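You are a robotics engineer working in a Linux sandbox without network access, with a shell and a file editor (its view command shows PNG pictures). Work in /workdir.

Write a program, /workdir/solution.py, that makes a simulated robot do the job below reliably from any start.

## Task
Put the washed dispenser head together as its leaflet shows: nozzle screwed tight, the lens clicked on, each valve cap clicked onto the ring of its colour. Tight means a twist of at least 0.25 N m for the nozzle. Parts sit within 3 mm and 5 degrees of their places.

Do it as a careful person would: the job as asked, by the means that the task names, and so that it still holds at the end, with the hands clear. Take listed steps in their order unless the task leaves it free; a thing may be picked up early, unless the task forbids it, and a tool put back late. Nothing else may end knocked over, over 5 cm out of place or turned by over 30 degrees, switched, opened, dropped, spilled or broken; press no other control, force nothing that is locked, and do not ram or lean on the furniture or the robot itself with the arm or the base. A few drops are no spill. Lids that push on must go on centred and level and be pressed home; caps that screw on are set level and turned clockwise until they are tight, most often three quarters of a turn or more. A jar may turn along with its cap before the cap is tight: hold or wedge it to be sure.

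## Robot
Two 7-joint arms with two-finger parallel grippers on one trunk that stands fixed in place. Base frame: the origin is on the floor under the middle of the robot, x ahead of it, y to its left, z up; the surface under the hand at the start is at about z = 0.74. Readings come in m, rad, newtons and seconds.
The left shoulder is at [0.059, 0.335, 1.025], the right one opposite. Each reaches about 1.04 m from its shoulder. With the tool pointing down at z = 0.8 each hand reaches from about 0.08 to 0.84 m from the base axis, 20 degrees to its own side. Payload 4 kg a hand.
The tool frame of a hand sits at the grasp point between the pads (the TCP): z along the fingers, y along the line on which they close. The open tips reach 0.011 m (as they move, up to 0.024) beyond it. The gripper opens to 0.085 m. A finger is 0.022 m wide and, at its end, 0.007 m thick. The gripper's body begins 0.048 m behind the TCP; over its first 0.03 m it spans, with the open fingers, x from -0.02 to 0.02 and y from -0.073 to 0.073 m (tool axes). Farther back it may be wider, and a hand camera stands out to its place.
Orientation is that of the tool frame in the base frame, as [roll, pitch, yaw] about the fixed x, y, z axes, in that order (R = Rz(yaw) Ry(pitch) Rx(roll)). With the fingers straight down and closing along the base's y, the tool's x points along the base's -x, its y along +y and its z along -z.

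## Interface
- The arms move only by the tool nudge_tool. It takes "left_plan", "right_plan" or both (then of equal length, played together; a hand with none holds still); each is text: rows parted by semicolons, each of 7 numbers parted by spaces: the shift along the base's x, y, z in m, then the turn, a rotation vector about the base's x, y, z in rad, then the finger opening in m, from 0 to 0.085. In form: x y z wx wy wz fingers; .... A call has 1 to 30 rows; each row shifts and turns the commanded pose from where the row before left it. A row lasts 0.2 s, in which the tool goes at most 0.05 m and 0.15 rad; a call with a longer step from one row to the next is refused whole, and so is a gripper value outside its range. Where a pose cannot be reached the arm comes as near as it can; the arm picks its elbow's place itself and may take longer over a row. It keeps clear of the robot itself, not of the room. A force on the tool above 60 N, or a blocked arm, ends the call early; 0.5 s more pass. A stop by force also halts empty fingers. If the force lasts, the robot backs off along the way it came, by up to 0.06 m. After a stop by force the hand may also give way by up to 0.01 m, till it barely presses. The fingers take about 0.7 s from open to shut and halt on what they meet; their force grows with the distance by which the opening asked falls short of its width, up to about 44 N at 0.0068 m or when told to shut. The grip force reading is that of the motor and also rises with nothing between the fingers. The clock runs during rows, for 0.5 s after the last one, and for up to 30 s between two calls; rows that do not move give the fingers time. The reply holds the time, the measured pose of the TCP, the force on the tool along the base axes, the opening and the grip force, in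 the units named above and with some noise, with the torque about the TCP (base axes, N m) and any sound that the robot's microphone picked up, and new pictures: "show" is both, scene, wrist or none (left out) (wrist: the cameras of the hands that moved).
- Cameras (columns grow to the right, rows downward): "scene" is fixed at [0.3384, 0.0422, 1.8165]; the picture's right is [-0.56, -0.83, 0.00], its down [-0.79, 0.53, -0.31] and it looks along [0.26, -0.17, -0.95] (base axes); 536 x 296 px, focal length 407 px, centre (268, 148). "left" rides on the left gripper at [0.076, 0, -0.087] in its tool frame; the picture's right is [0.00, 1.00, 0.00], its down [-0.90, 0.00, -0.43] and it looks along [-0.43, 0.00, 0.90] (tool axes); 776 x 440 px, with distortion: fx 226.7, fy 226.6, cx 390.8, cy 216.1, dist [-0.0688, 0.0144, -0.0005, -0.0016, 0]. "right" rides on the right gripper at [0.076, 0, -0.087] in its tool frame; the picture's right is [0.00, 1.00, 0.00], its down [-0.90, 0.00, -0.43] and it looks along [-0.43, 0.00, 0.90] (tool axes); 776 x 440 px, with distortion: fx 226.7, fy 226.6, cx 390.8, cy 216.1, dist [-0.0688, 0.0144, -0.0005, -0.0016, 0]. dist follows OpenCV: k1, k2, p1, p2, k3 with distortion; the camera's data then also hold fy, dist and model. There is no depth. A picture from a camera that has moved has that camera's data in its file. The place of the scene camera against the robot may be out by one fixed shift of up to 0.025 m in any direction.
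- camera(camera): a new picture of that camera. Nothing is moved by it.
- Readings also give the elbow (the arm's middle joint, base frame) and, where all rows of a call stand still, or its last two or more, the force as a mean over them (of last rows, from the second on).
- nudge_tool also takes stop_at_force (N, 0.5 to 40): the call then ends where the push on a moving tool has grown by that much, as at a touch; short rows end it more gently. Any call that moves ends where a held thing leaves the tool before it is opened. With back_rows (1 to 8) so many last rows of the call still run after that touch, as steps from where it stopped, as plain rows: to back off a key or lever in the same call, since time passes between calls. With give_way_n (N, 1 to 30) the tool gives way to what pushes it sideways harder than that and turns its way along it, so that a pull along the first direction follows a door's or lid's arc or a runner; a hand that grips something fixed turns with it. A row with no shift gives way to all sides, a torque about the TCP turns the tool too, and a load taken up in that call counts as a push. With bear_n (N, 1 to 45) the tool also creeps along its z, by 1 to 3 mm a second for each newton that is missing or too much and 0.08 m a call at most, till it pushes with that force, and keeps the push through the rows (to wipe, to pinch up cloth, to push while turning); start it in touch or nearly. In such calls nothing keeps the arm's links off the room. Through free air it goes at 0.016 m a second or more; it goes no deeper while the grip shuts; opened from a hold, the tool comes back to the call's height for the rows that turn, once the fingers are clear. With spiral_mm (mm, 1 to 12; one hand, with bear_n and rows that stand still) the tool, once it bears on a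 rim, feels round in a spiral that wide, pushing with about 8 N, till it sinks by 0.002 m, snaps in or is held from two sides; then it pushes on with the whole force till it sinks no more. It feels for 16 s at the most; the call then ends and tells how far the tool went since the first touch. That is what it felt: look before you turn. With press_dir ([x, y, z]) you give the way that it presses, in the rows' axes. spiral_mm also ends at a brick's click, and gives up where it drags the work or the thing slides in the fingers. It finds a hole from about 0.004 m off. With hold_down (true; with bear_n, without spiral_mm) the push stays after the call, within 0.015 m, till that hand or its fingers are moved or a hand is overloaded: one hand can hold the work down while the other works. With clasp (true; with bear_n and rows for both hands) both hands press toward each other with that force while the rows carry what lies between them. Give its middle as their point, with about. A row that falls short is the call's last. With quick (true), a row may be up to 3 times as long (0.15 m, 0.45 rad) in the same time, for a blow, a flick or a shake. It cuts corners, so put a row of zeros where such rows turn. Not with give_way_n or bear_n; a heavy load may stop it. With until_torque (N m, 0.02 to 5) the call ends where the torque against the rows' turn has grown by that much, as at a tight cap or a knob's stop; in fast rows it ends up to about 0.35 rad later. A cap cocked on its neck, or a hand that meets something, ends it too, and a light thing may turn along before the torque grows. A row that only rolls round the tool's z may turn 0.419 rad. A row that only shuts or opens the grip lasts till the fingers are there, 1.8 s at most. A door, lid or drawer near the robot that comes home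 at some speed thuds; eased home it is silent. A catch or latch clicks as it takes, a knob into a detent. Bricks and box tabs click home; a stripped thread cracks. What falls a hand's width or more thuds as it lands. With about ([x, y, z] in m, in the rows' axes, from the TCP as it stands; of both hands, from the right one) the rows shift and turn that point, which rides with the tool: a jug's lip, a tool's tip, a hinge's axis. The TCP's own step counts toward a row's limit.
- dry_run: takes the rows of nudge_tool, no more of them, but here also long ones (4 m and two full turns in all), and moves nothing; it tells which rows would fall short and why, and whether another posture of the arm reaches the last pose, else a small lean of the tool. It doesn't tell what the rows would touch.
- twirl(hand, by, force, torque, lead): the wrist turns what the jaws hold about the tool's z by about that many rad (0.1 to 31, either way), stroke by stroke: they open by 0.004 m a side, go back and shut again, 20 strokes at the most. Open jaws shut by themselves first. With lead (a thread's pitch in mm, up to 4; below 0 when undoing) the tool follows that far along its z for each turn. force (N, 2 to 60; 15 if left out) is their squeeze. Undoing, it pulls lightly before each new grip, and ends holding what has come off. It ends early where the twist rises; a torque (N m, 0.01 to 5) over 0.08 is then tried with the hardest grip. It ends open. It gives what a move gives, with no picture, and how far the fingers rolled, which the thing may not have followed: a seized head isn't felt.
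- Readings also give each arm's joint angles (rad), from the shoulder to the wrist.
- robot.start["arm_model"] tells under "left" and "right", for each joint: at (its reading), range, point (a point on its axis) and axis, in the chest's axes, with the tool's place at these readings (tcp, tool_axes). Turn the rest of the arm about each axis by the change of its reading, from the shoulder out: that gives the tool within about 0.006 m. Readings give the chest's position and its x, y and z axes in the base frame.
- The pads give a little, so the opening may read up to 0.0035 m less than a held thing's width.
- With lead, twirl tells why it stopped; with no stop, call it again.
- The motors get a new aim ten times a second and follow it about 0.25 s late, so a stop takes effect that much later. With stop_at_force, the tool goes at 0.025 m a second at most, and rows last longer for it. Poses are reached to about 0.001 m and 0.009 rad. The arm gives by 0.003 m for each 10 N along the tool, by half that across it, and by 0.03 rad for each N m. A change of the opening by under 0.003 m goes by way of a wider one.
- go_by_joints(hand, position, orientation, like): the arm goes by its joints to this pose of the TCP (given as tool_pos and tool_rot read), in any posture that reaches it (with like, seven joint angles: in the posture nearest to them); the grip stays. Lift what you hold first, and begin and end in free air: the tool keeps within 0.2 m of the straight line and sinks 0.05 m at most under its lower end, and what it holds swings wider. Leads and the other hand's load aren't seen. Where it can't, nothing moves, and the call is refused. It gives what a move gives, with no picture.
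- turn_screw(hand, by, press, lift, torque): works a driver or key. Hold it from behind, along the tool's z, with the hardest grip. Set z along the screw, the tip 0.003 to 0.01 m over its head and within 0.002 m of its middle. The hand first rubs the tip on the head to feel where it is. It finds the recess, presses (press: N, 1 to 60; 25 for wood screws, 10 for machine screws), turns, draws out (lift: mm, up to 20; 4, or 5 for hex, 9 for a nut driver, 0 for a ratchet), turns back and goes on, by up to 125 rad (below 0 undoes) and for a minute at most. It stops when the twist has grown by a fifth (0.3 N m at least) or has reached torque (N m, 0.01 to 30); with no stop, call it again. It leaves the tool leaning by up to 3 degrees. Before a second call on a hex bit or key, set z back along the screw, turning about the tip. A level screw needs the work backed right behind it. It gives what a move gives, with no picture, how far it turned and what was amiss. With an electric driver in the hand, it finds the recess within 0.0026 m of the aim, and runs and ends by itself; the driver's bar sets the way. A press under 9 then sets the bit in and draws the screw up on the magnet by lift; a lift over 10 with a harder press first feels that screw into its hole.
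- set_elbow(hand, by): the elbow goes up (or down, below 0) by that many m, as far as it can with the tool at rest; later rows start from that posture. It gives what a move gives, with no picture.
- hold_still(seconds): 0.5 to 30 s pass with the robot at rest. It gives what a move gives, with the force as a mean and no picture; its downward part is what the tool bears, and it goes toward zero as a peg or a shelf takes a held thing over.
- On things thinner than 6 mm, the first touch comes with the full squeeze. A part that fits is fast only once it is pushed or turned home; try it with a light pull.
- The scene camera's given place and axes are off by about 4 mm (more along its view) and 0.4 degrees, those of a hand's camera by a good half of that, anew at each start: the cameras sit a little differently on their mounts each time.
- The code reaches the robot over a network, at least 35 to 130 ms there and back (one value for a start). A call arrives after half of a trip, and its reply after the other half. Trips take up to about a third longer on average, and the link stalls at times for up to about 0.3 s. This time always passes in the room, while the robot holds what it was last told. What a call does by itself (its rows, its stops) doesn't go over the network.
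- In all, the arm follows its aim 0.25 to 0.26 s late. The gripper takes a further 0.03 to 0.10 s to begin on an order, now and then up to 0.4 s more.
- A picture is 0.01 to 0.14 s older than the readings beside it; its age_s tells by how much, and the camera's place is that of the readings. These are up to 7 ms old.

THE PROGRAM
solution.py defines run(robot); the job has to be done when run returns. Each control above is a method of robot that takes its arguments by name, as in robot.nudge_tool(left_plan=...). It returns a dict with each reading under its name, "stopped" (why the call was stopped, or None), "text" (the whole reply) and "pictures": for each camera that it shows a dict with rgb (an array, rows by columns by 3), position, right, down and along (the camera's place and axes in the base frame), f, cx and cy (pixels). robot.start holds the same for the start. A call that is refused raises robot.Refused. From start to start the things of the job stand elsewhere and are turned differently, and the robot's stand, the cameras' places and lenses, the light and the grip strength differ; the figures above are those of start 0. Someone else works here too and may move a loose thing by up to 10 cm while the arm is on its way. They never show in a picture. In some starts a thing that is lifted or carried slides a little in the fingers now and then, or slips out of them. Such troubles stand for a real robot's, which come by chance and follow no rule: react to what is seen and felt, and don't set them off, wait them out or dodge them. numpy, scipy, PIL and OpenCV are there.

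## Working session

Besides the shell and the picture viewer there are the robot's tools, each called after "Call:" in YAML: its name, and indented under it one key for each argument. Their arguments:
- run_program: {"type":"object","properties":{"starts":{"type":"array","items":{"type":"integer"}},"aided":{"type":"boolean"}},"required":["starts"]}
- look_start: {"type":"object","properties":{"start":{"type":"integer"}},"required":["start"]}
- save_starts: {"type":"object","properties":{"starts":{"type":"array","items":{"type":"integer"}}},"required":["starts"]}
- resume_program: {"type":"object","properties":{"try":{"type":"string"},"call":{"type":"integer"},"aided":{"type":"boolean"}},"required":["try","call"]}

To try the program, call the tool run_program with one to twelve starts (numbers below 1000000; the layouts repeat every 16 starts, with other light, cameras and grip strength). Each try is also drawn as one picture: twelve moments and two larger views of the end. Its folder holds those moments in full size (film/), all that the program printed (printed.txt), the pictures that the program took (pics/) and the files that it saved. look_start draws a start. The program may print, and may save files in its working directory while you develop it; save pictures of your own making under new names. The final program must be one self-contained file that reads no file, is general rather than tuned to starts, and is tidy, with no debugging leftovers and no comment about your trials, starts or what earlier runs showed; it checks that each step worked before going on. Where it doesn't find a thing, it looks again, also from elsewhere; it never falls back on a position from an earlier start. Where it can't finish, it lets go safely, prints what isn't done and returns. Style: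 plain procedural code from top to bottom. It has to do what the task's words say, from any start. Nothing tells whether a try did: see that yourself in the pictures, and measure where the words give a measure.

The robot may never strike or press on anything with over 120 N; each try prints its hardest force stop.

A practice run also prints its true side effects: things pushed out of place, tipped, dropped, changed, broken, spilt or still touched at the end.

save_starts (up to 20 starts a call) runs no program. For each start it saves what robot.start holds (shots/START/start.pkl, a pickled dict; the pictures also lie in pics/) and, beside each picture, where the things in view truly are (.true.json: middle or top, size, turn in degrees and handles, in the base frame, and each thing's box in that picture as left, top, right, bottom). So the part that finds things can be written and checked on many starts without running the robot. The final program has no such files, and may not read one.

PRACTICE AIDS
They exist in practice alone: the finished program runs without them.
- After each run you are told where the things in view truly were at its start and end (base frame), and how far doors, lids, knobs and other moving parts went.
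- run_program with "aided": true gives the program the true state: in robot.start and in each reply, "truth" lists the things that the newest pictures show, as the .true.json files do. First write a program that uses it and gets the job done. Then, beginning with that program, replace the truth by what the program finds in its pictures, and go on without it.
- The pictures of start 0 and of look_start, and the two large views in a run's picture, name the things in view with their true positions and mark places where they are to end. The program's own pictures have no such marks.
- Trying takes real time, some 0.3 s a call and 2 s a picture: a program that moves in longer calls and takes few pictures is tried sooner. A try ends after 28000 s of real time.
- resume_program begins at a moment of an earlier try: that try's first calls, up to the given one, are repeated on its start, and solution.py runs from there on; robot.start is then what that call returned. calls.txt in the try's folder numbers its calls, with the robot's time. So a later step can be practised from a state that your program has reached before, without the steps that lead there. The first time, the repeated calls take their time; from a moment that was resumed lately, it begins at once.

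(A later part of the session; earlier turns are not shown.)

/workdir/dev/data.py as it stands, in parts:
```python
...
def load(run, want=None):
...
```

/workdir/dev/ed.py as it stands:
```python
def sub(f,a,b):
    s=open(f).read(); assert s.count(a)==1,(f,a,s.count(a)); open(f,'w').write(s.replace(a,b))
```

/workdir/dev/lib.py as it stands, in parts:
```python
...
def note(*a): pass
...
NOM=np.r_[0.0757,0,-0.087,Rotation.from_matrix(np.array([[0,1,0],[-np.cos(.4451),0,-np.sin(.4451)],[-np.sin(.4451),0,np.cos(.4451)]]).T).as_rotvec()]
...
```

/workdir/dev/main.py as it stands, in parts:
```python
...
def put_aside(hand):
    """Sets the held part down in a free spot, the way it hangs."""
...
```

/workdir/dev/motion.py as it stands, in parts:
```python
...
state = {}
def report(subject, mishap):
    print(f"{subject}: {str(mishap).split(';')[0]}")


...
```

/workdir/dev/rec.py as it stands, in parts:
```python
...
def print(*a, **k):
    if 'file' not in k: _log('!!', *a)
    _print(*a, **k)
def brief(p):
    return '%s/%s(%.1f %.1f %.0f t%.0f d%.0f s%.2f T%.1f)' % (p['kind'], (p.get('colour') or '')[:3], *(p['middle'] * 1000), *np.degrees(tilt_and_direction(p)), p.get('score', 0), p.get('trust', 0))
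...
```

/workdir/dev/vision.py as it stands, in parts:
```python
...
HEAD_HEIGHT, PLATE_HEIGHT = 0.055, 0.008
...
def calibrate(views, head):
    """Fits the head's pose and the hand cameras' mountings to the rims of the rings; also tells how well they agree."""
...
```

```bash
    rows, columns = np.array(cells.shape[:2]) - 2 * SCAN_MARGIN
    halves = np.zeros((2, rows, columns), np.float32)
    for point, weights, side in zip(points, expected, sides):
        level = round(point[2] / SCAN_LEVEL)
        if level not in levels:
            field = fused_map(views, cells + level * SCAN_LEVEL * UP, edges_from_above)
            levels[level] = cv2.split(field.astype(np.float32))
        row, column = SCAN_MARGIN + np.round(point[:2] / SCAN_STEP).astype(int)
        for channel, weight in zip(levels[level], weights):
            cv2.scaleAdd(channel[row:row + rows, column:column + columns], weight, halves[side], halves[side])
    return 0.7 * halves.min(0) + 0.3 * halves.max(0)


def scan(views, groups, low, high):
    """Proposes, for each group of shapes, the places between two corners where one of them fits best."""
    cells = grid(low - SCAN_MARGIN * SCAN_STEP, high + SCAN_MARGIN * SCAN_STEP, SCAN_STEP)
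    inner = cells[SCAN_MARGIN:-SCAN_MARGIN, SCAN_MARGIN:-SCAN_MARGIN]
    shares = fused_map(views, inner + (state["table"] + 0.009) * UP, cover)[..., 0]
    bulky = cv2.dilate(cv2.erode(shares, disc(11)), disc(7)) > 0.65
    proposals, levels = [], {}
    for group in groups:
        best, which = np.zeros(inner.shape[:2], np.float32), np.zeros(inner.shape[:2], int)
        for index, shape in enumerate(group):
            score = outline_scores(views, shape, cells, levels)
            which[score > best] = index
            best = np.maximum(best, score)
        if RADIUS[group[0]["kind"]] < 0.012 and group[0]["support"] == state["table"]:
            best[bulky] = 0
        peaks = map(tuple, np.argwhere((best == cv2.dilate(best, disc(3))) & (best > 0.1)))
        found = [match(views, shifted(group[which[peak]], inner[peak]), SCAN_STEP, SCAN_STEP / 2)
                 for peak in sorted(peaks, key=lambda peak: -best[peak])[:40]]
        proposals += sorted(found, key=evidence)[-10:]
    return proposals


def colour_of(views, part):
    """The name of a part's colour, as the best lit pictures show it."""
    kind, axis = part["kind"], part["axis"]
    radius = 0.85 * np.interp(0.8 * HEIGHT[kind], *PROFILE[kind].T[::-1])
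    points = part["middle"] + 0.3 * HEIGHT[kind] * axis + radius * circle_about(axis, 16)
    tones = []
    for view, _ in best_views(views, part["middle"]):
        pixels = project(view, points[None])
        tones.extend((sample(view["tone"], pixels) - view["table_tone"])[sample(view["clear"], pixels) > 0.9])
    tones = np.reshape(tones or np.zeros(3), (-1, 3))
    light, *chroma = np.median(tones[tones[:, 0] >= np.median(tones[:, 0])], axis=0)
    hue = np.degrees(np.arctan2(chroma[1], chroma[0])) % 360
    for colour, (low, high, strength) in HUES.items():
        if low <= hue < high and np.hypot(*chroma) > strength:
            return colour
    return "black" if light < -0.55 else "plain"


def hollowness(views, cap, end):
    """Above 0 if the top (end 1) or the foot (end -1) of a cap looks open, below if shut, 0 if no view faces it."""
    outward = end * cap["axis"]
    centre = cap["middle"] + outward * HEIGHT["cap"] / 2
    circles = centre + np.multiply.outer((0.008, 0.011), circle_about(outward, 32))
    total, weight = 0.0, 0.01
    for view, _ in best_views(views, centre):
        ray = eye(view) - centre
        share = max(ray @ outward / np.linalg.norm(ray), 0) ** 4
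        inner, outer = sample(view["tone"], project(view, circles))
        total, weight = total + share * (np.linalg.norm(np.median(outer - inner, axis=0)) - 0.17), weight + share
    return total / weight


def right_way_round(views, part):
    """The part or the same end for end, whichever the views show."""
    if part["kind"] == "cap":
        return part if hollowness(views, part, 1) <= hollowness(views, part, -1) else dict(part, axis=-part["axis"])
    if not lies(part) or part["kind"] == "sleeve":
        return part
    return max(part, refine(views, turned(part, np.pi)), key=evidence)


def rail_direction(views, gasket):
    """Which way the rails of the rest run under the gasket."""
    angles, agreements = np.radians(np.arange(0, 180, 3)), []
    for along, sideways in zip(heading(angles), heading(angles + np.pi / 2)):
        points = np.array([gasket["middle"] - HEIGHT["gasket"] / 2 * UP + u * sideways + v * along
                           for u in (-0.0065, 0.0065) for v in np.linspace(-0.016, 0.016, 17)])
        tangents, shifts = np.tile(along, (len(points), 1)), np.outer((-0.0005, 0, 0.0005), sideways)
        agreements.append(sum(edge_fit(view, points, tangents, shifts)[0].max() for view in views))
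    return angles[np.argmax(agreements)]


def find_parts(views, kinds, low, high, support):
    """The parts of these kinds that the views show between two corners, on a surface at the height of support."""
    groups, half_circle = [], np.radians(np.arange(0, 180, 9))
    for kind in kinds:
        for tilt in np.radians(KINDS[kind]["rests"] + LEANING.get(kind, [])):
            for directions in (half_circle, half_circle + np.pi) if np.sin(tilt) > 0.1 else ([0.0],):
                groups.append([resting(kind, support * UP, tilt, direction) for direction in directions])
    if "gasket" in kinds:
        groups.append([resting("gasket", (support + GASKET_REST) * UP)])
    candidates = []
    for proposal in scan(views, groups, low, high):
        colour = colour_of(views, proposal)
        if proposal["score"] > 0.18 and colour in KINDS[proposal["kind"]]["colours"]:
            proposal["colour"] = colour if proposal["kind"] == "cap" else None
            candidates.append(rated(views, refine(views, proposal)))
    parts = []
    for part in sorted(candidates, key=lambda part: -part["trust"]):
        if part["trust"] > POSSIBLE and not overlaps(part, parts):
            doubtful = lies(part) and part["trust"] < SURE + 0.5
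            parts.append(rated(views, propped(views, right_way_round(views, part))) if doubtful else part)
    return [part for part in parts if part["trust"] > LIKELY]
EOF
python - <<'EOF'
from ed import sub
sub('parts.py','''POSSIBLE, LIKELY, PROBABLE, SURE = 0.5, 1.2, 1.8, 2.5
''','''POSSIBLE, LIKELY, PROBABLE, SURE = 0.5, 1.2, 1.8, 2.5
# The search for outlines: the size of its cells, the spacing of its heights, and its margin in cells.
SCAN_STEP, SCAN_LEVEL, SCAN_MARGIN = 0.0015, 0.004, 32
''')
EOF
cat > plan.py <<'EOF'


# ---------------------------------------------------------------- planning a move

# In mm from a part's foot up: grip is where the pads' middle takes it when it stands, waist the same when it lies.
# In mm from the top of the head up: mouth is where its foot enters the close fit, seat where it stays, floor what the
# finger tips must keep above. Probe is the opening at which the tips meet the part's top, and lean (in mrad) the most
# that still lets it enter.
FIT_NAMES = ("grip", "waist", "mouth", "seat", "floor", "probe", "lean")
FITS = {kind: dict(zip(FIT_NAMES, np.array(values) / 1000)) for kind, values in {
    "gasket": (3, 3, 14.5, 0, 0, 42, 350),
    "diffuser": (16, 19, 14.5, 2, 14.5, 0, 200),
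    "nozzle": (24, 26, 14.5, 5, 5, 24, 350),
    "sleeve": (25, 22, 0, -26, 0, 0, 500),
    "piston": (33, 17, 14, -22, 14, 0, 500),
    "cap": (15, 17, 14, 0, 0, 0, 350),
    "lens": (10, 12, 10, 0, 0, 0, 350)}.items()}
TIP_MARGIN = 0.0015
FINGER_PLAY = 0.010
YAWS = np.radians(np.arange(0, 360, 10))


def map_obstacles(views, parts):
    """Maps the distances to what covers the table besides the parts: the head's plate, low things and tall things."""
    step = 0.002
    cells = grid((0.25, -0.66), (0.94, 0.66), step) + (state["table"] + 0.003) * UP
    shares = fused_map(views, cells, cover)[..., 0].astype(np.float32)
    bulky = cv2.morphologyEx(shares, cv2.MORPH_OPEN, disc(8)) > 0.65
    for x, y, radius, _ in [cylinder for part in parts for cylinder in footprint(part)]:
        shares *= (np.hypot(cells[..., 0] - x, cells[..., 1] - y) > radius + 0.005) | (bulky & (radius < 0.012))
    opened = cv2.morphologyEx(shares, cv2.MORPH_OPEN, disc(3))
    labels = ndimage.label(opened > 0.65)[0]
    solid = (labels > 0) & (np.bincount(labels.ravel())[labels] * step ** 2 > 0.0012)
    plate = solid & (np.linalg.norm(cells[..., :2] - state["head"][:2], axis=-1) < 0.128)

    # What reaches in from the far edge or from the sides counts as tall, with the whole rectangle round it.
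    labels = ndimage.label((opened > 0.45) & ~plate)[0]
    tall = (labels > 0) & np.isin(labels, np.r_[labels[-1], labels[:, 0], labels[:, -1]]) & (shares > 0.7)
    tall = cv2.morphologyEx(tall.astype(np.uint8), cv2.MORPH_CLOSE, disc(25))
    for contour in cv2.findContours(tall, cv2.RETR_EXTERNAL, cv2.CHAIN_APPROX_SIMPLE)[0]:
        cv2.fillConvexPoly(tall, cv2.boxPoints(cv2.minAreaRect(contour)).astype(np.int32), 1)
    distances = [(ndimage.distance_transform_edt(~mask) - ndimage.distance_transform_edt(mask)) * step if mask.any()
                 else np.ones(mask.shape) for mask in (plate, solid & ~plate, tall > 0)]
    state["map"] = np.dstack(distances), cells


def look_up(values, cells, points):
    """The values of a map at the cells nearest to the points."""
    index = np.round((points - cells[0, 0])[..., :2] / (cells[1, 1] - cells[0, 0])[:2]).astype(int)
    return values[np.clip(index[..., 0], 0, values.shape[0] - 1), np.clip(index[..., 1], 0, values.shape[1] - 1)]


def believed():
    """The loose parts that are taken for real: of each sort the most trusted, as many as are still to be fitted."""
    parts = []
    for sort in dict.fromkeys(state["to do"]):
        found = [part for part in state["loose"] if (part["kind"], part["colour"]) == sort]
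        parts += sorted(found, key=lambda part: -part["trust"])[:state["to do"].count(sort)]
    return parts


def clearance(points, without=None):
    """How far points stay from everything around; a gap in height counts fourfold."""
    height = points[..., 2] - state["table"]
    if state["map"] is None:
        return 4 * height
    plate, low, tall = np.moveaxis(look_up(*state["map"], points), -1, 0)
    nearest = np.min([4 * height, tall + height / 2,
                      np.maximum(plate, 4 * (height - 0.012)), np.maximum(low, 4 * (height - 0.03))], 0)
    others = [footprint(part) for part in believed() + state["fitted"] if part is not without]
    for x, y, radius, top in np.concatenate([[[*state["head"][:2], DISC_RADIUS, state["head"][2]]], *others]):
        sideways = np.hypot(points[..., 0] - x, points[..., 1] - y) - radius
        nearest = np.minimum(nearest, np.maximum(sideways, 4 * (points[..., 2] - top)))
    return nearest


def hand_points(opening):
    """Points on the ledges of the fingers, the gripper's body, the camera and the wrist, in the tool frame."""
    half, tip = opening / 2, tip_reach(opening)
    ledges = [(np.linspace(-0.011, 0.011, 3), (half, half + 0.0075), tip),
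              (np.linspace(-0.011, 0.011, 3), (half + 0.013,), tip - 0.013),
              (np.linspace(-0.02, 0.02, 4), half + np.linspace(0.002, 0.034, 3), tip - 0.038),
              (np.linspace(-0.02, 0.02, 3), np.linspace(0.009, 0.073, 4), -0.046),
              (np.linspace(0.045, 0.105, 4), (0.009, 0.028), -0.07)]
    points = [(x, side * y, z) for xs, ys, z in ledges for x in xs for y in ys for side in (-1, 1)]
    for back in np.arange(0.075, 0.32, 0.03):
        radius = np.interp(back, (0.075, 0.14, 0.22, 0.31), (0.046, 0.06, 0.06, 0.07))
        points += list(radius * heading(np.arange(12) * np.pi / 6) - back * UP)
    return np.array(points)


def crowding(poses, opening, without=None):
    """The cost of the hand's coming close to things in each of the poses."""
    points = poses[..., None, :3] + hand_points(opening) @ np.swapaxes(attitude(poses[..., 3], poses[..., 4]), -1, -2)
    nearest = clearance(points, without)
    return 12 * np.maximum(1 - nearest.min(-1) / 0.007, 0) ** 3 + 0.15 * np.maximum(1 - nearest / 0.02, 0).sum(-1)


def wound(hand, poses):
    """The same poses, with each yaw as the wrist of this hand reaches it."""
    wrists = poses[..., :3] - WRIST_TO_TCP * attitude(poses[..., 3], poses[..., 4])[..., 2]
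    return poses_from(poses[..., :3], unwind(poses[..., 3], middle_yaw(hand, wrists)), poses[..., 4])


def strain(hand, poses):
    """The cost of an arm's being stretched, folded, twisted or bent back in the poses and at cruise height above."""
    along = attitude(poses[..., 3], poses[..., 4])[..., 2]
    wrists = poses[..., :3] - WRIST_TO_TCP * along
    arms = wrists - state["shoulder"][hand]
    stretch = np.linalg.norm(arms + np.maximum(cruise_height(poses) - poses[..., 2], 0)[..., None] * UP, axis=-1)
    fold = np.linalg.norm(arms, axis=-1)
    twist = np.abs(wound(hand, poses)[..., 3] - middle_yaw(hand, wrists))
    bend = -(along * arms).sum(-1) / fold
    excess = np.array([(stretch - 0.69) / 0.037, (0.36 - fold) / 0.09, (twist - 2.1) / 0.5, (bend - 0.45) / 0.25])
    return np.where(excess < 1, 3 * np.maximum(excess, 0) ** 2, 1000 * excess).sum(0)


def wariness(poses):
    """The cost of coming back to places where something went wrong, above all with the hand turned as it was then."""
    change = poses[:, None] - np.reshape(state["mishaps"], (-1, 5))
    near = np.linalg.norm(change[..., :2], axis=-1) < 0.02
    return (near * (1 + 4 * (np.abs(unwind(change[..., 3], 0)) < 0.25) * (np.abs(change[..., 4]) < 0.1))).sum(-1)


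def ways_to_grip(part):
    """Ways to take a part: the yaws, the lean, the turn that then stands it up, whether by its ends, and a shift."""
    tilt, direction = tilt_and_direction(part)
    if tilt < 0.3:
        yaws = part["rails"] + np.add.outer((0, np.pi), np.linspace(-0.3, 0.3, 5)).ravel() if "rails" in part else YAWS
        ways = [(yaws, lean, 0.0, False, 0.0) for lean in (0.0, 0.15, -0.15, 0.3, -0.3, 0.45, -0.45, 0.7, -0.7)]
    else:
        yaws, turn, ways = (YAWS if tilt > 3 else np.array([direction])), min(tilt, np.pi / 2), []
        for lean in (0.55, 0.35):
            ways += [(yaws + np.pi, lean, -turn, False, 0.0), (yaws, lean - turn, turn, False, 0.0)]
        for quarter in range(4):
            around, by_ends = yaws + quarter * np.pi / 2, quarter % 2 == 1 and tilt < 3
            ways += [(around, lean, 0.0, by_ends, 0.0) for lean in (0.0, 0.3, -0.3, 0.6, -0.6)]
            ways += [(around, 0.0, 0.0, by_ends, shift) for shift in (0.006, -0.006)]
    return [dict(zip(("yaws", "lean", "turn", "by ends", "shift"), way)) for way in ways]


def grip_poses(part, way, yaws):
    """The poses in which the fingers take a part in this way, and its width between them."""
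    kind = part["kind"]
    height = FITS[kind]["grip" if part["axis"][2] > 0.95 else "waist"]
    width = 2 * (np.interp(height, *PROFILE[kind].T[::-1]) if way["turn"] or lies(part) else RADIUS[kind])
    if way["by ends"]:
        height, width = HEIGHT[kind] / 2, HEIGHT[kind]
    pads = part["middle"] + (height - HEIGHT[kind] / 2) * part["axis"] + way["shift"] * heading(yaws)
    positions = pads - (tip_reach(width) - 0.008) * attitude(yaws, way["lean"])[..., 2]
    floor = state["table"] if "rails" in part else part["support"]
    positions[..., 2] = np.maximum(positions[..., 2], floor + TIP_MARGIN + tip_drop(width, way["lean"]))
    return poses_from(positions, yaws, way["lean"]), width


def in_hand(part, position, axes, width):
    """A part in the frame of the tool that holds it."""
    middle, axis = (part["middle"] - position) @ axes, part["axis"] @ axes
    return dict(kind=part["kind"], colour=part["colour"], middle=middle, axis=axis, width=width)


def release_poses(held, spots, floor, yaws, lean):
    """The poses in which a held part rests on the spots, or as low above them as the finger tips allow."""
    axes = attitude(yaws, lean)
    tilt = np.arccos(np.clip(attitude(0.0, lean)[2] @ held["axis"], -1, 1))
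    positions = spots + resting(held["kind"], np.zeros(3), tilt)["middle"] - axes @ held["middle"]
    positions[..., 2] = np.maximum(positions[..., 2], floor + TIP_MARGIN + tip_drop(held["width"], lean))
    return poses_from(positions, yaws, lean)


def free_spots():
    """A few roomy places on the table that both hands reach."""
    spots = grid((0.34, -0.2), (0.49, 0.21), 0.02).reshape(-1, 3) + state["table"] * UP
    room = np.minimum(clearance(spots + 0.02 * UP), 0.07)
    chosen = []
    for index in np.argsort(-room + 0.05 * np.abs(spots[:, 0] - 0.43)):
        if room[index] > 0.8 * room.max() and all(np.linalg.norm(spots[index] - spot) > 0.07 for spot in chosen):
            chosen.append(spots[index])
    return np.array(chosen[:6])


def cheapest_pairs(hand, picks, pick_costs, releases, release_costs):
    """A hand's two cheapest pairs of poses to pick and to release in, each with its cost and the release's index."""
    picks, releases = wound(hand, picks), wound(hand, releases)
    approach = 0.3 * np.abs(picks[:, 3] - pose_of(hand)[3]) if hand == state["hand"] else 1.5
    change = picks[:, None] - releases
    costs = (pick_costs + strain(hand, picks) + approach)[:, None] + release_costs + strain(hand, releases)
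    costs += 0.3 * np.abs(change[..., 3]) + 2 * np.linalg.norm(change[..., :2], axis=-1)
    pairs = []
    for _ in range(2):
        first, last = np.unravel_index(costs.argmin(), costs.shape)
        pairs.append((picks[first], releases[last], costs[first, last], last))
        costs[:, np.abs(releases[:, 3] - releases[last, 3]) < 0.5] = np.inf
    return pairs


def plans_for(part, seat):
    """Plans, each with its cost, to take a part to its seat, or else to a free spot where it is easier to take."""
    plans, spots, fit = [], free_spots(), FITS[part["kind"]]
    for way in ways_to_grip(part):
        picks, width = grip_poses(part, way, way["yaws"])
        held = in_hand(part, picks[0, :3], attitude(*picks[0, 3:]), width)
        pick_costs = crowding(picks, width + FINGER_PLAY, part) + wariness(picks) + 0.3 * (1 - np.cos(picks[:, 3]))
        pick_costs += 5.0 if way["turn"] else 18 * abs(way["lean"])
        goals = [(spots, state["table"], 0 if way["turn"] else 15 + 4 * (part["axis"][2] < 0.9))]
        if part["axis"][2] > 0.95 and abs(way["lean"]) < fit["lean"]:
            goals.append((seat[None], state["head"][2] + fit["floor"], 0))
        for places, floor, price in goals:
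            releases = release_poses(held, places[:, None], floor, YAWS, way["lean"] + way["turn"]).reshape(-1, 5)
            top_away = (attitude(*releases.T[3:]) @ held["axis"])[:, 0]
            release_costs = crowding(releases, width + FINGER_PLAY, part) + wariness(releases) + 4 * top_away + price
            for hand in HANDS:
                for pick, release, cost, index in cheapest_pairs(hand, picks, pick_costs, releases, release_costs):
                    plans.append(dict(cost=cost, hand=hand, part=part, way=way, width=width, pick=pick, release=release,
                                      spot=places[index // len(YAWS)], floor=floor, to_seat=floor > state["table"]))
    return plans


def within_reach(plan):
    """Asks the robot whether the arm can follow a plan from where it is."""
    hand, pick, release = plan["hand"], plan["pick"], plan["release"]
    over_pick, over_release = at_height(pick, cruise_height(pick)), at_height(release, cruise_height(release))
    steps = steps_through(hand, [over_pick, pick, over_pick, over_release, release], stride=0.2, twist=0.6)
    text = state["robot"].dry_run(**{f"{hand}_plan": rows_text(hand, steps[:30])})["text"]
    note("dry", text)  #D
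    return "short" not in text
EOF
cat > main.py <<'EOF'


# ---------------------------------------------------------------- looking around

def look_down(hand, point, yaw, height=0.0):
    """A view from as nearly above a point, and as near to the yaw, as the hand safely gets."""
    yaws, short, lean = np.reshape(np.meshgrid(yaw + YAWS, (0.0, 0.04, 0.08, 0.12), (0.0, -0.45)), (3, -1))
    poses = poses_from(point - attitude(yaws, lean) @ CAMERA_PLACE - short[:, None] * heading(yaws), yaws, lean)
    poses[:, 2] = np.maximum(cruise_height(poses), state["table"] + height)
    costs = strain(hand, poses) / 3 + 5 * crowding(poses, WIDE_OPEN)
    costs += 2 * np.abs(unwind(yaws - yaw, 0)) + 40 * short + 15 * np.abs(lean)
    travel(hand, wound(hand, poses[costs.argmin()]))
    return take_picture(hand)


def look_from(hand, stations):
    """Views from above each of the stations, looking away from the robot, but back at it from the farthest ones."""
    state["opening"][hand] = WIDE_OPEN
    return [look_down(hand, point, middle_yaw(hand, point) - 2.3 * SIDE[hand] * (point[0] < 0.72), 0.19)
            for point in np.c_[stations, np.zeros(len(stations))]]


def hands_in_turn():
    """Both hands, first the one that is out."""
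    return sorted(HANDS, key=lambda hand: hand != state["hand"])


def survey():
    """Views of the whole table by both hands, each time from somewhat other places."""
    state["tag"] = "survey"  #D
    shift = 0.03 * np.sin(2.0 * state["surveys"])
    state["surveys"] += 1
    stations = np.array([(0.35, 0.38), (0.48, 0.38), (0.61, 0.38), (0.78, 0.42), (0.78, 0.24),
                         (0.76, 0.06), (0.61, 0.12), (0.48, 0.12), (0.35, 0.12)]) - (abs(shift), shift)
    return [view for hand in hands_in_turn() for view in look_from(hand, stations * (1, SIDE[hand]))]


def note_parts(views, low, high, support):
    """Replaces what is known of the loose parts between two corners by what the views show."""
    kinds = list(dict.fromkeys(kind for kind, _ in state["to do"]))
    found = find_parts(views, kinds, np.array(low), np.array(high), support)
    for part in found:
        for place, doubt in state["doubts"]:
            part["trust"] -= doubt * (np.linalg.norm((part["middle"] - place)[:2]) < 0.015)
    found = [part for part in found if part["trust"] > POSSIBLE and not overlaps(part, state["fitted"])]
    kept = []
    for part in state["loose"]:
        searched = support == state["table"] and np.all((low <= part["middle"][:2]) & (part["middle"][:2] <= high))
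        if not searched and not overlaps(part, [other for other in found if other["trust"] > part["trust"] - 1]):
            kept.append(part)
    state["loose"] = found + kept
    note("found", [brief(part) for part in found])  #D


def take_stock(views):
    """Notes the loose parts and the obstacles that a survey shows."""
    note_parts(views, (0.26, -0.64), (0.9, 0.64), state["table"])
    map_obstacles(views, believed())


def look_around(point):
    """Looks anew at the parts near a point."""
    state["tag"] = "around"  #D
    hand = state["hand"] if SIDE[state["hand"]] * point[1] > -0.08 else HANDS[int(point[1] < 0)]
    stations = point[:2] + np.array([(-0.12, 0.0), (-0.02, 0.08), (-0.02, -0.08), (0.05, 0.0)])
    views = look_from(hand, np.clip(stations, (0.31, -0.48), (0.7, 0.48)))
    note_parts(views, point[:2] - 0.14, point[:2] + 0.14, state["table"])
    return views


def search_everywhere():
    """Looks for missing parts on the whole table, and then on the head and its plate."""
    take_stock(survey())
    if len([part for part in believed() if part["trust"] > SURE]) < len(state["to do"]):
        views = look_around(state["head"])
        for support in (state["head"][2], state["table"] + PLATE_HEIGHT):
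            note_parts(views, state["head"][:2] - 0.1, state["head"][:2] + 0.1, support)


def feel_top(hand, pose, opening, lowest, force=3.0):
    """Lowers the finger tips from a pose until they touch or are at the lowest height, and gives their height."""
    move(hand, pose)
    set_fingers(hand, opening)
    drop = tip_reach(opening) * np.cos(pose[4])
    lower(hand, lowest + drop, force, gently=0.024)
    return reading(hand, "tool_pos")[2] - drop


def locate_head(views):
    """Finds the head in a survey, feels for its height, and fits its pose and the cameras' mountings to close views."""
    head = find_head(views)
    if head is None:
        raise RuntimeError("it is not in sight")
    state["head"] = head
    state["tag"] = "head"  #D
    close = [view for view in views if np.linalg.norm((eye(view) - head[:3])[:2] + (0.1, 0)) < 0.22]
    for hand in hands_in_turn():
        state["opening"][hand] = WIDE_OPEN
        yaw = middle_yaw(hand, head[:3])
        above = head[:3] + 0.06 * UP - 0.02 * heading(yaw - SIDE[hand] * WRIST_MIDDLE)
        poses = poses_from(above, yaw + SIDE[hand] * np.array([-2.2, -0.8, 0.6, 2.0]), 0.0)
        travel(hand, poses[0])
        for pose in poses:
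            move(hand, pose)
            close.append(take_picture(hand))
    bare = head[:3] + RING_CIRCLE * heading(head[3] + SIDE[hand] * np.pi / 2)
    top = feel_top(hand, np.r_[bare[:2], poses[-1, 2:]], 0.0, head[2] - 0.018)
    if abs(top - head[2]) > 0.012:
        raise RuntimeError("its top could not be felt")
    head, mounts, agreement = calibrate(close, np.r_[head[:2], top, head[3]])
    note("head", head * 1000, agreement)  #D
    if agreement < 0.4:
        raise RuntimeError("its rings could not be made out")
    state.update(head=head, mount=mounts, table=top - HEAD_HEIGHT)


# ---------------------------------------------------------------- handling a part

CLICK_FORCE = {"cap": 20.0, "lens": 8.0}
THREAD_LENGTH, THREAD_PITCH_MM, TIGHT_TORQUE = 0.006, 2.0, 0.45
SEATED = 0.0018


def forget(part):
    state["loose"] = [other for other in state["loose"] if other is not part]


def lose(part, reason, doubt=1.0):
    """Gives up a part that is not what or where it seemed. One that was clearly seen will be looked for nearby."""
    forget(part)
    state["doubts"].append((part["middle"], doubt))
    state["missing at"] = part["middle"] if part["trust"] > SURE else None
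    raise RuntimeError(reason)


def look_again(part, view):
    """Sharpens the pose of a part by one more close view; if that does not show it, the part counts as gone."""
    seen = match([view], match([view], part, 0.0042, 0.0007), 0.0006, 0.0002)
    note("seen", brief(seen))  #D
    if seen["score"] < max(0.2 if part["trust"] > SURE or lies(part) else 0.3, part.get("score", 0.0) / 3):
        lose(part, "it is not where it was seen")
    part["views"] = part.get("views", []) + [view]
    part.update(refine(part["views"], dict(part, middle=seen["middle"])))


def inspect(plan):
    """Looks at a part from above, and at one that lies also from both ends, to learn just where and how it rests."""
    state["tag"] = "A"  #D
    hand, part = plan["hand"], plan["part"]
    look_again(part, look_down(hand, part["middle"], plan["pick"][3]))
    if lies(part):
        state["tag"] = "E"  #D
        state["opening"][hand] = WIDE_OPEN
        for yaw in tilt_and_direction(part)[1] + np.array([0.0, np.pi]):
            station = part["middle"] - 0.13 * heading(yaw)
            if clearance(station + 0.1 * UP) > 0.03:
                part["views"].append(look_down(hand, station, yaw))
    part.update(right_way_round(part["views"], part))
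    if lies(part):
        part.update(propped(part["views"], part))
        note("rated", part["trust"], rated(part["views"], part)["trust"])  #D
        if part["trust"] < SURE:
            part.update(rated(part["views"], part))
        if part["trust"] < PROBABLE:
            lose(part, "a closer look shows no such part there")
        note("lying", brief(part), [hollowness(part["views"], part, end) for end in (1, -1)])  #D
    if part["kind"] == "gasket" and abs(part["support"] - state["table"] - GASKET_REST) < 0.001:
        part["rails"] = rail_direction(part["views"], part)
        state["rest"] = resting("gasket", part["middle"] - (HEIGHT["gasket"] + GASKET_REST / 2) * UP)


def grip_aim(plan, planned_direction):
    """The pose in which to take a plan's part, by the newest knowledge of where and how it rests."""
    part = plan["part"]
    turn = unwind(tilt_and_direction(part)[1] - planned_direction, 0) if lies(part) else 0.0
    return grip_poses(part, plan["way"], plan["pick"][3] + turn)[0]


def let_go(hand):
    set_fingers(hand, min(state["held"]["width"] + FINGER_PLAY, WIDE_OPEN))
    state["held"] = None


def pick_up(plan):
    """Takes a part, looking once more on the way down and before the fingers close."""
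    hand, part = plan["hand"], plan["part"]
    direction = tilt_and_direction(part)[1]
    state["tag"] = "B"  #D
    state["opening"][hand] = plan["width"] + FINGER_PLAY
    aim = grip_aim(plan, direction)
    travel(hand, aim)
    move(hand, at_height(aim, max(state["table"] + 0.115, aim[2] + 0.05)))
    look_again(part, take_picture(hand))

    aim = grip_aim(plan, direction)
    move(hand, at_height(aim, pose_of(hand)[2]))
    if lower(hand, aim[2], force=5.0) and pose_of(hand)[2] > aim[2] - 0.0005:
        lose(part, "the fingers met something on the way down", doubt=0.3)
    state["tag"] = "C"  #D
    look_again(part, take_picture(hand))

    move(hand, grip_aim(plan, direction))
    set_fingers(hand, 0.0)
    forget(part)
    gap = reading(hand, "finger_gap")
    if abs(gap - plan["width"]) > 0.004:
        set_fingers(hand, min(max(gap, plan["width"]) + FINGER_PLAY, WIDE_OPEN))
        lose(part, "the fingers did not close on it")
    state.update(held=in_hand(part, *tool_frame(hand), plan["width"]), clicked=False)
    state["held"]["middle"][1] = 0.0
    note("held", state["held"]["middle"] * 1000, state["held"]["axis"], gap * 1000)  #D
    if play(hand, [np.r_[0.004 * UP, 0, 0, 0]] * 2, stop_at_force=12.0):
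        let_go(hand)
        lose(part, "it is stuck fast")


def held_part(hand):
    """The held part in the base frame."""
    held, (position, axes) = state["held"], tool_frame(hand)
    return dict(held, middle=position + axes @ held["middle"], axis=axes @ held["axis"])


def put_down(hand, spot, yaw, lean):
    """Sets the held part down on the table, by feel."""
    pose = release_poses(state["held"], spot, state["table"], yaw, lean)
    travel(hand, pose)
    lower(hand, pose[2] - 0.015, force=3.0, gently=0.025)
    part = held_part(hand)
    let_go(hand)
    tilt, direction = tilt_and_direction(part)
    tilt = min(np.radians(KINDS[part["kind"]]["rests"]), key=lambda rest: abs(rest - tilt))
    settled = resting(part["kind"], np.r_[part["middle"][:2], state["table"]], tilt, direction)
    state["loose"].append(dict(settled, colour=part["colour"], trust=2 * SURE))
    move(hand, at_height(pose_of(hand), cruise_height(pose)))


def put_aside(hand):
    """Sets the held part down in a free spot, the way it hangs."""
    here, spots = pose_of(hand), free_spots()
    poses = wound(hand, release_poses(state["held"], spots[:, None], state["table"], YAWS, here[4]))
    costs = crowding(poses, state["held"]["width"] + FINGER_PLAY) + strain(hand, poses)
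    costs += np.linalg.norm(poses - here, axis=-1)
    spot, yaw = np.unravel_index(costs.argmin(), costs.shape)
    put_down(hand, spots[spot], *poses[spot, yaw, 3:])


def has_slid(hand):
    """Whether a picture shows the held part elsewhere in the fingers than it was taken."""
    state["tag"] = "H"  #D
    view = take_picture(hand)
    part = held_part(hand)
    ray = (part["middle"] - eye(view)) / np.linalg.norm(part["middle"] - eye(view))
    aslant = np.cross(view["axes"][:, 1], ray)
    stayed = match([view], part, 0.0005, 0.00025, np.array([aslant, 4 * ray, UP]))
    moved = match([view], part, 0.012, 0.0004, np.array([aslant, ray / 2, UP]))
    note("slid?", stayed["score"], moved["score"], (moved["middle"] - part["middle"]) @ aslant * 1000, (moved["middle"] - part["middle"]) @ view["axes"] * 1000)  #D
    return moved["score"] > stayed["score"] + 0.12 and abs((moved["middle"] - part["middle"]) @ aslant) > 0.001


def feel_in(hand, foot, seat, pose, at_mouth):
    """Lowers the foot of the held part into its seat, feeling round for it if it meets a rim; tells if it went in."""
    entered = max(at_mouth - 0.005, pose[2] + 0.0015)
    move(hand, at_height(pose_of(hand), at_mouth + 0.018), at_height(pose, at_mouth + 0.018))
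    centre_over(hand, foot, seat, sink=0.015)
    note("centred", (tool_frame(hand)[0] + tool_frame(hand)[1] @ foot - seat) * 1000)  #D
    for force in (3.0, 6.0):
        if not lower(hand, pose[2], force, gently=0.05) or pose_of(hand)[2] < entered:
            break
    note("down", force, (tool_frame(hand)[0] + tool_frame(hand)[1] @ foot - seat) * 1000, (pose_of(hand)[2] - pose[2]) * 1000, reading(hand, "contact_force"))  #D
    if pose_of(hand)[2] > entered + 0.0007:
        nudge(hand, [STILL] * 3, bear_n=8, spiral_mm=4, press_dir=[0, 0, -1])
        note("spiral raw", state["reply"]["stopped"])  #D
        nudge(hand, [STILL] * 3, give_way_n=2)
        note("spiral", (tool_frame(hand)[0] + tool_frame(hand)[1] @ foot - seat) * 1000)  #D
    return pose_of(hand)[2] < entered + 0.001


def insert(plan):
    """Brings the held part to its seat and lets it go there. One that has slid is put aside, to be taken anew."""
    hand, held, seat = plan["hand"], state["held"], plan["spot"]
    foot = held["middle"] - held["axis"] * HEIGHT[held["kind"]] / 2
    pose = release_poses(held, seat, plan["floor"], plan["release"][3], np.arctan2(-held["axis"][0], -held["axis"][2]))
    at_mouth = state["head"][2] + FITS[held["kind"]]["mouth"] - attitude(*pose[3:])[2] @ foot
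    travel(hand, pose)
    if state["slides"] < 3 and has_slid(hand):
        state["slides"] += 1
        raise RuntimeError("it has slid in the fingers")
    if lower(hand, at_mouth + 0.021):
        raise RuntimeError("something is in the way of its seat")
    if not any(feel_in(hand, foot, seat, pose, at_mouth) for _ in range(2)):
        raise RuntimeError("it does not go into its seat")
    if held["kind"] in CLICK_FORCE:
        lower(hand, pose[2] - 0.015, CLICK_FORCE[held["kind"]], gently=0.05)
        note("pressed", (pose_of(hand)[2] - pose[2]) * 1000, state["clicked"])  #D
    let_go(hand)
    state["at seat"] = True


def screw_nozzle(turns):
    """Turns the nozzle by so many turns, back if below 0, or until it is tight; tells whether it got tight."""
    head, way = state["head"], np.sign(turns)
    poses = {hand: np.r_[head[:2], head[2] + 0.038, middle_yaw(hand, head[:3]), 0.0] for hand in HANDS}
    hand = min(HANDS, key=lambda hand: strain(hand, poses[hand]) + 3 * (hand != state["hand"]))
    state["opening"][hand] = 2 * RADIUS["nozzle"] + FINGER_PLAY
    travel(hand, poses[hand])
    if lower(hand, poses[hand][2] + 0.001):
        return False
    centre_over(hand, np.zeros(3), head[:3])
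    for _ in range(abs(turns)):
        reply = state["reply"] = state["robot"].twirl(
            hand=hand, by=way * 2 * np.pi, force=30, torque=TIGHT_TORQUE, lead=way * THREAD_PITCH_MM)
        note("twirl", reply["stopped"])  #D
        if reply["stopped"]:
            break
    set_fingers(hand, state["opening"][hand])
    return "rose to the torque asked for" in reply["text"]


def seating_error(hand, kind, seat, force=3.0):
    """How far a part stands proud of its seat when the finger tips press on it; well below 0 if there is none."""
    here = pose_of(hand)
    tips = np.r_[seat[:2], state["head"][2] + FITS[kind]["mouth"] + HEIGHT[kind] + 0.006]
    above = np.r_[tips - tip_reach(FITS[kind]["probe"]) * attitude(*here[3:])[:, 2], here[3:]]
    expected = seat[2] + HEIGHT[kind] + min(PAD_HALF_WIDTH, PROFILE[kind][-1, 0]) * abs(np.sin(here[4]))
    move(hand, at_height(here, above[2]))
    top = feel_top(hand, above, FITS[kind]["probe"], expected - 0.008 - force / 2000, force)
    note("felt", kind, force, (top - expected) * 1000, state["clicked"])  #D
    return top - expected


def make_fast(sort, seat):
    """Screws or presses home the part that was left at its seat, and feels that it sits there; else it is loose."""
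    kind, colour = sort
    tight = kind != "nozzle" or screw_nozzle(6)
    error = seating_error(state["hand"], kind, seat)
    unclicked = kind in CLICK_FORCE and not state["clicked"]
    if kind != "nozzle" and error > (-SEATED if unclicked else SEATED):
        error = seating_error(state["hand"], kind, seat, CLICK_FORCE.get(kind, 8.0))
    state["at seat"] = False
    if error < -SEATED:
        state["missing at"] = seat
        raise RuntimeError("it is not in its seat")
    if error > SEATED or not tight:
        if kind == "nozzle":
            screw_nozzle(-4)
            error = seating_error(state["hand"], kind, seat)
        support = state["head"][2] + FITS[kind]["floor"]
        state["loose"].append(dict(resting(kind, seat + error * UP), support=support, colour=colour, trust=4 * SURE))
        raise RuntimeError("it does not sit fast in its seat")
    state["fitted"].append(resting(kind, seat))
    if state["rest"]:
        state["fitted"].append(state["rest"])
        state["rest"] = None


def choose_plan(sort, seat):
    """The best plan for one of the loose parts of a sort that the arms can follow."""
    parts = [part for part in believed() if (part["kind"], part["colour"]) == sort]
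    if not parts:
        state["missing at"] = "anywhere"
        raise RuntimeError("none is in sight")
    plans = [plan for part in parts for plan in plans_for(part, seat)]
    plans.sort(key=lambda plan: plan["cost"] + 5 * max(3 - plan["part"]["trust"], 0) - ("views" in plan["part"]))
    for plan in plans[:40]:
        if plan["cost"] < 300 and ("views" not in plan["part"] or within_reach(plan)):
            note("plan", plan["hand"], round(plan["cost"], 1), brief(plan["part"]), plan["pick"], plan["release"], plan["to_seat"])  #D
            return plan
    for part in parts:
        forget(part)
    raise RuntimeError("neither hand can take it")


def empty_hand():
    """Puts down what is still held after a mishap. What has slipped out right over its seat is felt for there."""
    hand, held = state["hand"], state["held"]
    if not held:
        return
    play(hand, [STILL] * 3)
    if reading(hand, "finger_gap") > held["width"] - 0.008:
        put_aside(hand)
        return
    over_seat = np.linalg.norm((held_part(hand)["middle"] - state["seat"])[:2]) < 0.012
    state["held"], state["missing at"] = None, reading(hand, "tool_pos")
    if over_seat and seating_error(hand, held["kind"], state["seat"]) > -SEATED:
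        state["at seat"], state["missing at"] = True, None


def look_for_missing():
    """Looks for a part that went missing: near where it was, or else everywhere."""
    place, state["missing at"] = state["missing at"], None
    if isinstance(place, str):
        search_everywhere()
    elif place is not None:
        look_around(place)


def install(sort, place):
    """Fits one part of a sort at a place of the head, and tells whether it sits there in the end."""
    kind = sort[0]
    seat = place + FITS[kind]["seat"] * UP
    state.update(seat=seat, slides=0, mishaps=[])
    most_surveys = state["surveys"] + 4
    for _ in range(30):
        if state["surveys"] > most_surveys:
            break
        try:
            empty_hand()
            look_for_missing()
            if state["at seat"]:
                make_fast(sort, seat)
                return True
            plan = choose_plan(sort, seat + THREAD_LENGTH * UP * (kind == "nozzle"))
            if "views" not in plan["part"]:
                inspect(plan)
                continue
            pick_up(plan)
            if plan["to_seat"]:
                insert(plan)
            else:
                put_down(plan["hand"], plan["spot"], *plan["release"][3:])
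        except (RuntimeError, state["robot"].Refused) as mishap:
            report(kind, mishap)
            state["mishaps"].append(pose_of(state["hand"]))
    return False


# ---------------------------------------------------------------- the job

RING_ORDER = ("orange", "red", "yellow", "blue")
# The steps of the leaflet: the kind of part, its colour if that matters, and its place on the head.
STEPS = ([("gasket", None, "boss"), ("diffuser", None, "boss"), ("nozzle", None, "boss")]
         + [("sleeve", None, ring) for ring in RING_ORDER]
         + [("piston", None, ring) for ring in RING_ORDER]
         + [("cap", ring, ring) for ring in RING_ORDER]
         + [("lens", None, "post")])


def begin(robot):
    start = robot.start
    state.update({
        "robot": robot,
        "reply": start,                             # the newest readings
        "hand": None,                               # the hand that is out; the other one is parked
        "opening": dict.fromkeys(HANDS, WIDE_OPEN),
        "held": None,                               # the part in the fingers, in the tool frame
        "table": 0.74,                              # its height, as given and later as felt
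        "head": None,                               # the middle of its top, and its turn
        "map": None,                                # the distances to obstacles
        "rest": None,                               # the gasket's rest, an obstacle once it is empty
        "to do": [step[:2] for step in STEPS],      # the sorts that are still to be fitted
        "loose": [],
        "fitted": [],
        "surveys": 0,
        "doubts": [],                               # places where a part seemed to be but was not
        "missing at": None,                         # where to look for a part that went missing
        "seat": None,                               # where the foot of this step's part belongs
        "at seat": False,                           # whether the part has been left there
        "clicked": False,                           # whether it was heard to click
        "slides": 0,                                # how often it has slid in the fingers
        "mishaps": []})                             # the poses in which this step went wrong
    shoulders = {hand: np.add(start["chest position"], start["arm_model"][hand]["point"][1]) for hand in HANDS}
    mounts = {hand: mounting(start["pictures"][hand], *tool_frame(hand)) for hand in HANDS}
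    state.update(shoulder=shoulders, mount=mounts)


def get_bearings():
    """Finds the head and the parts, surveying the table anew if that fails; tells whether it worked."""
    for _ in range(3):
        try:
            for hand in hands_in_turn():
                park(hand)
            views = survey()
            locate_head(views)
            take_stock(views)
            return True
        except (RuntimeError, state["robot"].Refused) as mishap:
            report("dispenser head", mishap)
    return False


def assemble():
    """Does the steps in their order, as far as they succeed."""
    head = state["head"]
    places = {ring: ring_place(head, ring) for ring in RING_ORDER}
    places.update(boss=head[:3], post=head[:3] - POST_CIRCLE * heading(head[3]))
    for kind, colour, place in STEPS:
        if not install((kind, colour), places[place]):
            return
        state["to do"].pop(0)


def withdraw():
    """Puts down whatever is still held, and takes the hand out of the way."""
    for _ in range(3):
        try:
            empty_hand()
            park(state["hand"] or HANDS[0])
            return
        except (RuntimeError, state["robot"].Refused) as mishap:
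            report("withdrawing", mishap)


def run(robot):
    robot = _Recorder(robot)  #D
    begin(robot)
    try:
        if get_bearings():
            assemble()
    except Exception as mishap:
        report("stopped", mishap)
        import traceback; note(traceback.format_exc())  #D
    withdraw()
    undone = [f"{kind} ({place})" for kind, _, place in STEPS[len(STEPS) - len(state["to do"]):]]
    print("Not done: " + ", ".join(undone) if undone else "The dispenser head is together.")
EOF
python - <<'EOF'
from ed import sub
sub('motion.py','''WRIST_TO_TCP = 0.3095
''','''WRIST_TO_TCP = 0.3095
WRIST_MIDDLE = 2.8
''')
sub('motion.py','''+ SIDE[hand] * 2.8''','''+ SIDE[hand] * WRIST_MIDDLE''')
sub('motion.py','''state = {}

''','''state = {}


def report(subject, mishap):
    print(f"{subject}: {str(mishap).split(';')[0]}")

''')
sub('vision.py','''        best_shifts = [shifts[edge_fit(view, points, tangents, shifts)[0].argmax()] for view in views]
''','''        best_shifts = [shifts[edge_fit(view, points, tangents, shifts)[0].argmax()] for view in views]
''')
EOF
awk 'length($0)>120 && !/#D$/ {print FILENAME":"FNR": "length($0)": "$0}' motion.py vision.py parts.py plan.py main.py
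```

```text
(no output)
```

```bash
cd /workdir/dev; python - <<'EOF'
from ed import sub
sub('main.py','''    head, mounts, agreement = calibrate(close, np.r_[head[:2], top, head[3]])
    note("head", head * 1000, agreement)  #D
    if agreement < 0.4:
        raise RuntimeError("its rings could not be made out")
    state.update(head=head, mount=mounts, table=top - HEAD_HEIGHT)
''','''    given_mounts = state["mount"]
    head, agreement = calibrate(close, np.r_[head[:2], top, head[3]])
    note("head", head * 1000, agreement)  #D
    if agreement < 0.4:
        state["mount"] = given_mounts
        raise RuntimeError("its rings could not be made out")
    state.update(head=head, table=top - HEAD_HEIGHT)
''')
sub('main.py','''        state["slides"] += 1
        raise RuntimeError("it has slid in the fingers")
''','''        state["slides"] += 1
        report(held["kind"], "it has slid in the fingers")
        put_aside(hand)
        return
''')
EOF
cat > t59.py <<'EOF'
# old (v17) against new on recorded pictures
import sys,pickle,time,numpy as np
from data import load
from scipy.spatial.transform import Rotation
def mod(d):
    g={'note':lambda *a:None,'brief':lambda p:''}
    for f in ['motion.py','vision.py','parts.py','plan.py','main.py']: exec(compile(open(d+f).read(),f,'exec'),g)
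    return g
import lib
run=sys.argv[1]
ps=load(run,lambda q:q['tag'] in('survey','head') and q['read']['t']<150 or q['tag']=='A' and q['read']['t']<260)
a=[p for p in ps if p['tag']=='A'][0]
for d in ('old/v17/','./'):
    g=mod(d); S=g['state']; t0=time.time()
    S.update(table=.74,mount={h:lib.NOM.copy() for h in g['HANDS']},shoulder=lib.state['shoulder'],loose=[],fitted=[],doubts=[],mishaps=[],hand=None,held=None,map=None); S['to do']=list(lib.SORTS)
    mk=lambda p:g['prepare'](p['cam'],p,np.array(p['read'][p['cam']+'_tool_pos']),Rotation.from_euler('xyz',p['read'][p['cam']+'_tool_rot']).as_matrix(),p['read'][p['cam']+'_finger_gap'])
    V=[mk(p) for p in ps if p['tag']=='survey']; H=[mk(p) for p in ps if p['tag']=='head']
    head=g['find_head'](V); print(head*1000)
    S['head'],ag=g['calibrate'](H,np.r_[head[:2],.795,head[3]]); print(S['head']*1000,ag,S['mount']['left']*1000)
    g['take_stock'](V); print([lib.brief(p) for p in S['loose']]); print(S['map'][0].sum((0,1)))
    for p in g['believed']()[::3]+[q for q in S['loose'] if g['lies'](q)][:2]:
        P=sorted(g['plans_for'](p,S['head'][:3]),key=lambda q:q['cost']); print(p['kind'],len(P),[round(q['cost'],3) for q in P[:4]],P[0]['pick'],P[0]['release'],P[0]['spot'])
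    gas=[p for p in S['loose'] if p['kind']=='gasket'][0]; print(g['rail_direction']([mk(a)],gas),time.time()-t0)
EOF
OMP_NUM_THREADS=1 python t59.py 017_start43
```

```text
[582.  80. 795.   0.]
[582.06  80.01 795.    -0.43] 0.7640556301128322 [  76.31    2.26  -89.09 -352.32 -345.57 1547.26]
['cap/ora(658.0 -217.5 756 t0 d0 s0.79 T10.2)', 'nozzle/(482.4 -157.4 772 t0 d0 s0.69 T9.7)', 'gasket/(588.8 -158.2 752 t0 d0 s0.81 T9.2)', 'cap/yel(554.6 -76.9 756 t0 d0 s0.75 T9.0)', 'diffuser/(669.9 -83.4 754 t0 d0 s0.72 T8.8)', 'cap/red(694.9 -26.0 756 t0 d0 s0.69 T8.7)', 'cap/blu(430.7 74.4 756 t0 d0 s0.65 T7.3)', 'sleeve/(623.7 448.4 760 t0 d0 s0.61 T6.5)', 'sleeve/(720.7 277.4 760 t0 d0 s0.57 T5.9)', 'lens/(691.9 -288.0 751 t0 d0 s0.73 T5.9)', 'sleeve/(342.1 260.1 760 t0 d0 s0.63 T5.5)', 'sleeve/(693.6 389.1 760 t0 d0 s0.51 T5.3)', 'piston/(522.0 222.3 764 t0 d0 s0.55 T4.7)', 'piston/(606.8 212.3 764 t0 d0 s0.51 T4.5)', 'piston/(433.0 135.7 764 t0 d0 s0.50 T4.1)', 'piston/(549.0 309.8 747 t85 d-17 s0.41 T3.1)', 'diffuser/(759.3 422.3 754 t0 d0 s0.26 T1.4)', 'piston/(373.0 -143.8 762 t135 d-129 s0.34 T1.3)']
[66047.53 20903.86 31637.33]
gasket 56 [np.float64(2.697), np.float64(2.776), np.float64(4.858), np.float64(5.019)] [ 0.59 -0.16  0.77 -0.35  0.  ] [ 0.58  0.08  0.82 -0.35  0.  ] [0.58 0.08 0.8 ]
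sleeve 64 [np.float64(2.357), np.float64(2.489), np.float64(5.049), np.float64(5.092)] [0.62 0.45 0.78 0.87 0.  ] [0.58 0.08 0.84 0.87 0.  ] [0.58 0.08 0.8 ]
sleeve 64 [np.float64(2.264), np.float64(2.405), np.float64(4.947), np.float64(4.964)] [0.69 0.39 0.78 0.87 0.  ] [0.58 0.08 0.84 0.87 0.  ] [0.58 0.08 0.8 ]
piston 64 [np.float64(1.836), np.float64(1.926), np.float64(2.033), np.float64(2.099)] [0.43 0.14 0.79 0.35 0.  ] [0.58 0.08 0.84 0.35 0.  ] [0.58 0.08 0.8 ]
cap 56 [np.float64(4.811), np.float64(4.972), np.float64(5.372), np.float64(5.415)] [ 0.69 -0.03  0.77 -0.17  0.15] [ 0.58  0.08  0.83 -0.17  0.15] [0.58 0.08 0.8 ]
lens 56 [np.float64(4.381), np.float64(4.513), np.float64(6.111), np.float64(6.219)] [ 0.69 -0.29  0.77 -0.7   0.  ] [ 0.58  0.08  0.82 -0.7   0.  ] [0.58 0.08 0.8 ]
piston 128 [np.float64(21.24), np.float64(21.927), np.float64(46.971), np.float64(47.666)] [0.55 0.31 0.77 2.85 0.  ] [0.36 0.18 0.77 0.17 0.  ] [0.36 0.18 0.74]
piston 128 [np.float64(5.558), np.float64(6.756), np.float64(7.044), np.float64(7.822)] [ 0.37 -0.15  0.78  0.89  0.55] [ 0.39 -0.11  0.76  0.87 -1.02] [ 0.38 -0.12  0.74]
0.47123889803846897 71.07628583908081
[582.  80. 795.   0.]
[582.06  80.01 795.    -0.43] 0.7640556301128322 [  76.31    2.26  -89.09 -352.32 -345.57 1547.26]
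['cap/ora(658.0 -217.5 756 t0 d0 s0.79 T10.2)', 'nozzle/(482.4 -157.4 772 t0 d0 s0.69 T9.7)', 'gasket/(588.8 -158.2 752 t0 d0 s0.81 T9.2)', 'cap/yel(554.6 -76.9 756 t0 d0 s0.75 T9.0)', 'diffuser/(669.9 -83.4 754 t0 d0 s0.72 T8.8)', 'cap/red(694.9 -26.0 756 t0 d0 s0.69 T8.7)', 'cap/blu(430.7 74.4 756 t0 d0 s0.65 T7.3)', 'sleeve/(623.7 448.4 760 t0 d0 s0.61 T6.5)', 'sleeve/(720.7 277.4 760 t0 d0 s0.57 T5.9)', 'lens/(691.9 -288.0 751 t0 d0 s0.73 T5.9)', 'sleeve/(342.1 260.1 760 t0 d0 s0.63 T5.5)', 'sleeve/(693.6 389.1 760 t0 d0 s0.51 T5.3)', 'piston/(522.0 222.3 764 t0 d0 s0.55 T4.7)', 'piston/(606.8 212.3 764 t0 d0 s0.51 T4.5)', 'piston/(433.0 135.7 764 t0 d0 s0.50 T4.1)', 'piston/(549.0 309.8 747 t85 d-17 s0.41 T3.1)', 'diffuser/(759.3 422.3 754 t0 d0 s0.26 T1.4)', 'piston/(373.0 -143.8 762 t135 d-129 s0.34 T1.3)']
[66047.53 20903.86 31637.33]
gasket 56 [np.float64(2.697), np.float64(2.776), np.float64(4.858), np.float64(5.019)] [ 0.59 -0.16  0.77 -0.35  0.  ] [ 0.58  0.08  0.82 -0.35  0.  ] [0.58 0.08 0.8 ]
sleeve 64 [np.float64(2.357), np.float64(2.489), np.float64(5.049), np.float64(5.092)] [0.62 0.45 0.78 0.87 0.  ] [0.58 0.08 0.84 0.87 0.  ] [0.58 0.08 0.8 ]
sleeve 64 [np.float64(2.264), np.float64(2.405), np.float64(4.947), np.float64(4.964)] [0.69 0.39 0.78 0.87 0.  ] [0.58 0.08 0.84 0.87 0.  ] [0.58 0.08 0.8 ]
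piston 64 [np.float64(1.836), np.float64(1.926), np.float64(2.033), np.float64(2.099)] [0.43 0.14 0.79 0.35 0.  ] [0.58 0.08 0.84 0.35 0.  ] [0.58 0.08 0.8 ]
cap 56 [np.float64(4.811), np.float64(4.972), np.float64(5.372), np.float64(5.415)] [ 0.69 -0.03  0.77 -0.17  0.15] [ 0.58  0.08  0.83 -0.17  0.15] [0.58 0.08 0.8 ]
lens 56 [np.float64(4.381), np.float64(4.513), np.float64(6.111), np.float64(6.219)] [ 0.69 -0.29  0.77 -0.7   0.  ] [ 0.58  0.08  0.82 -0.7   0.  ] [0.58 0.08 0.8 ]
piston 128 [np.float64(21.24), np.float64(21.927), np.float64(46.971), np.float64(47.666)] [0.55 0.31 0.77 2.85 0.  ] [0.36 0.18 0.77 0.17 0.  ] [0.36 0.18 0.74]
piston 128 [np.float64(5.558), np.float64(6.756), np.float64(7.044), np.float64(7.822)] [ 0.37 -0.15  0.78  0.89  0.55] [ 0.39 -0.11  0.76  0.87 -1.02] [ 0.38 -0.12  0.74]
0.47123889803846897 79.22997641563416
```

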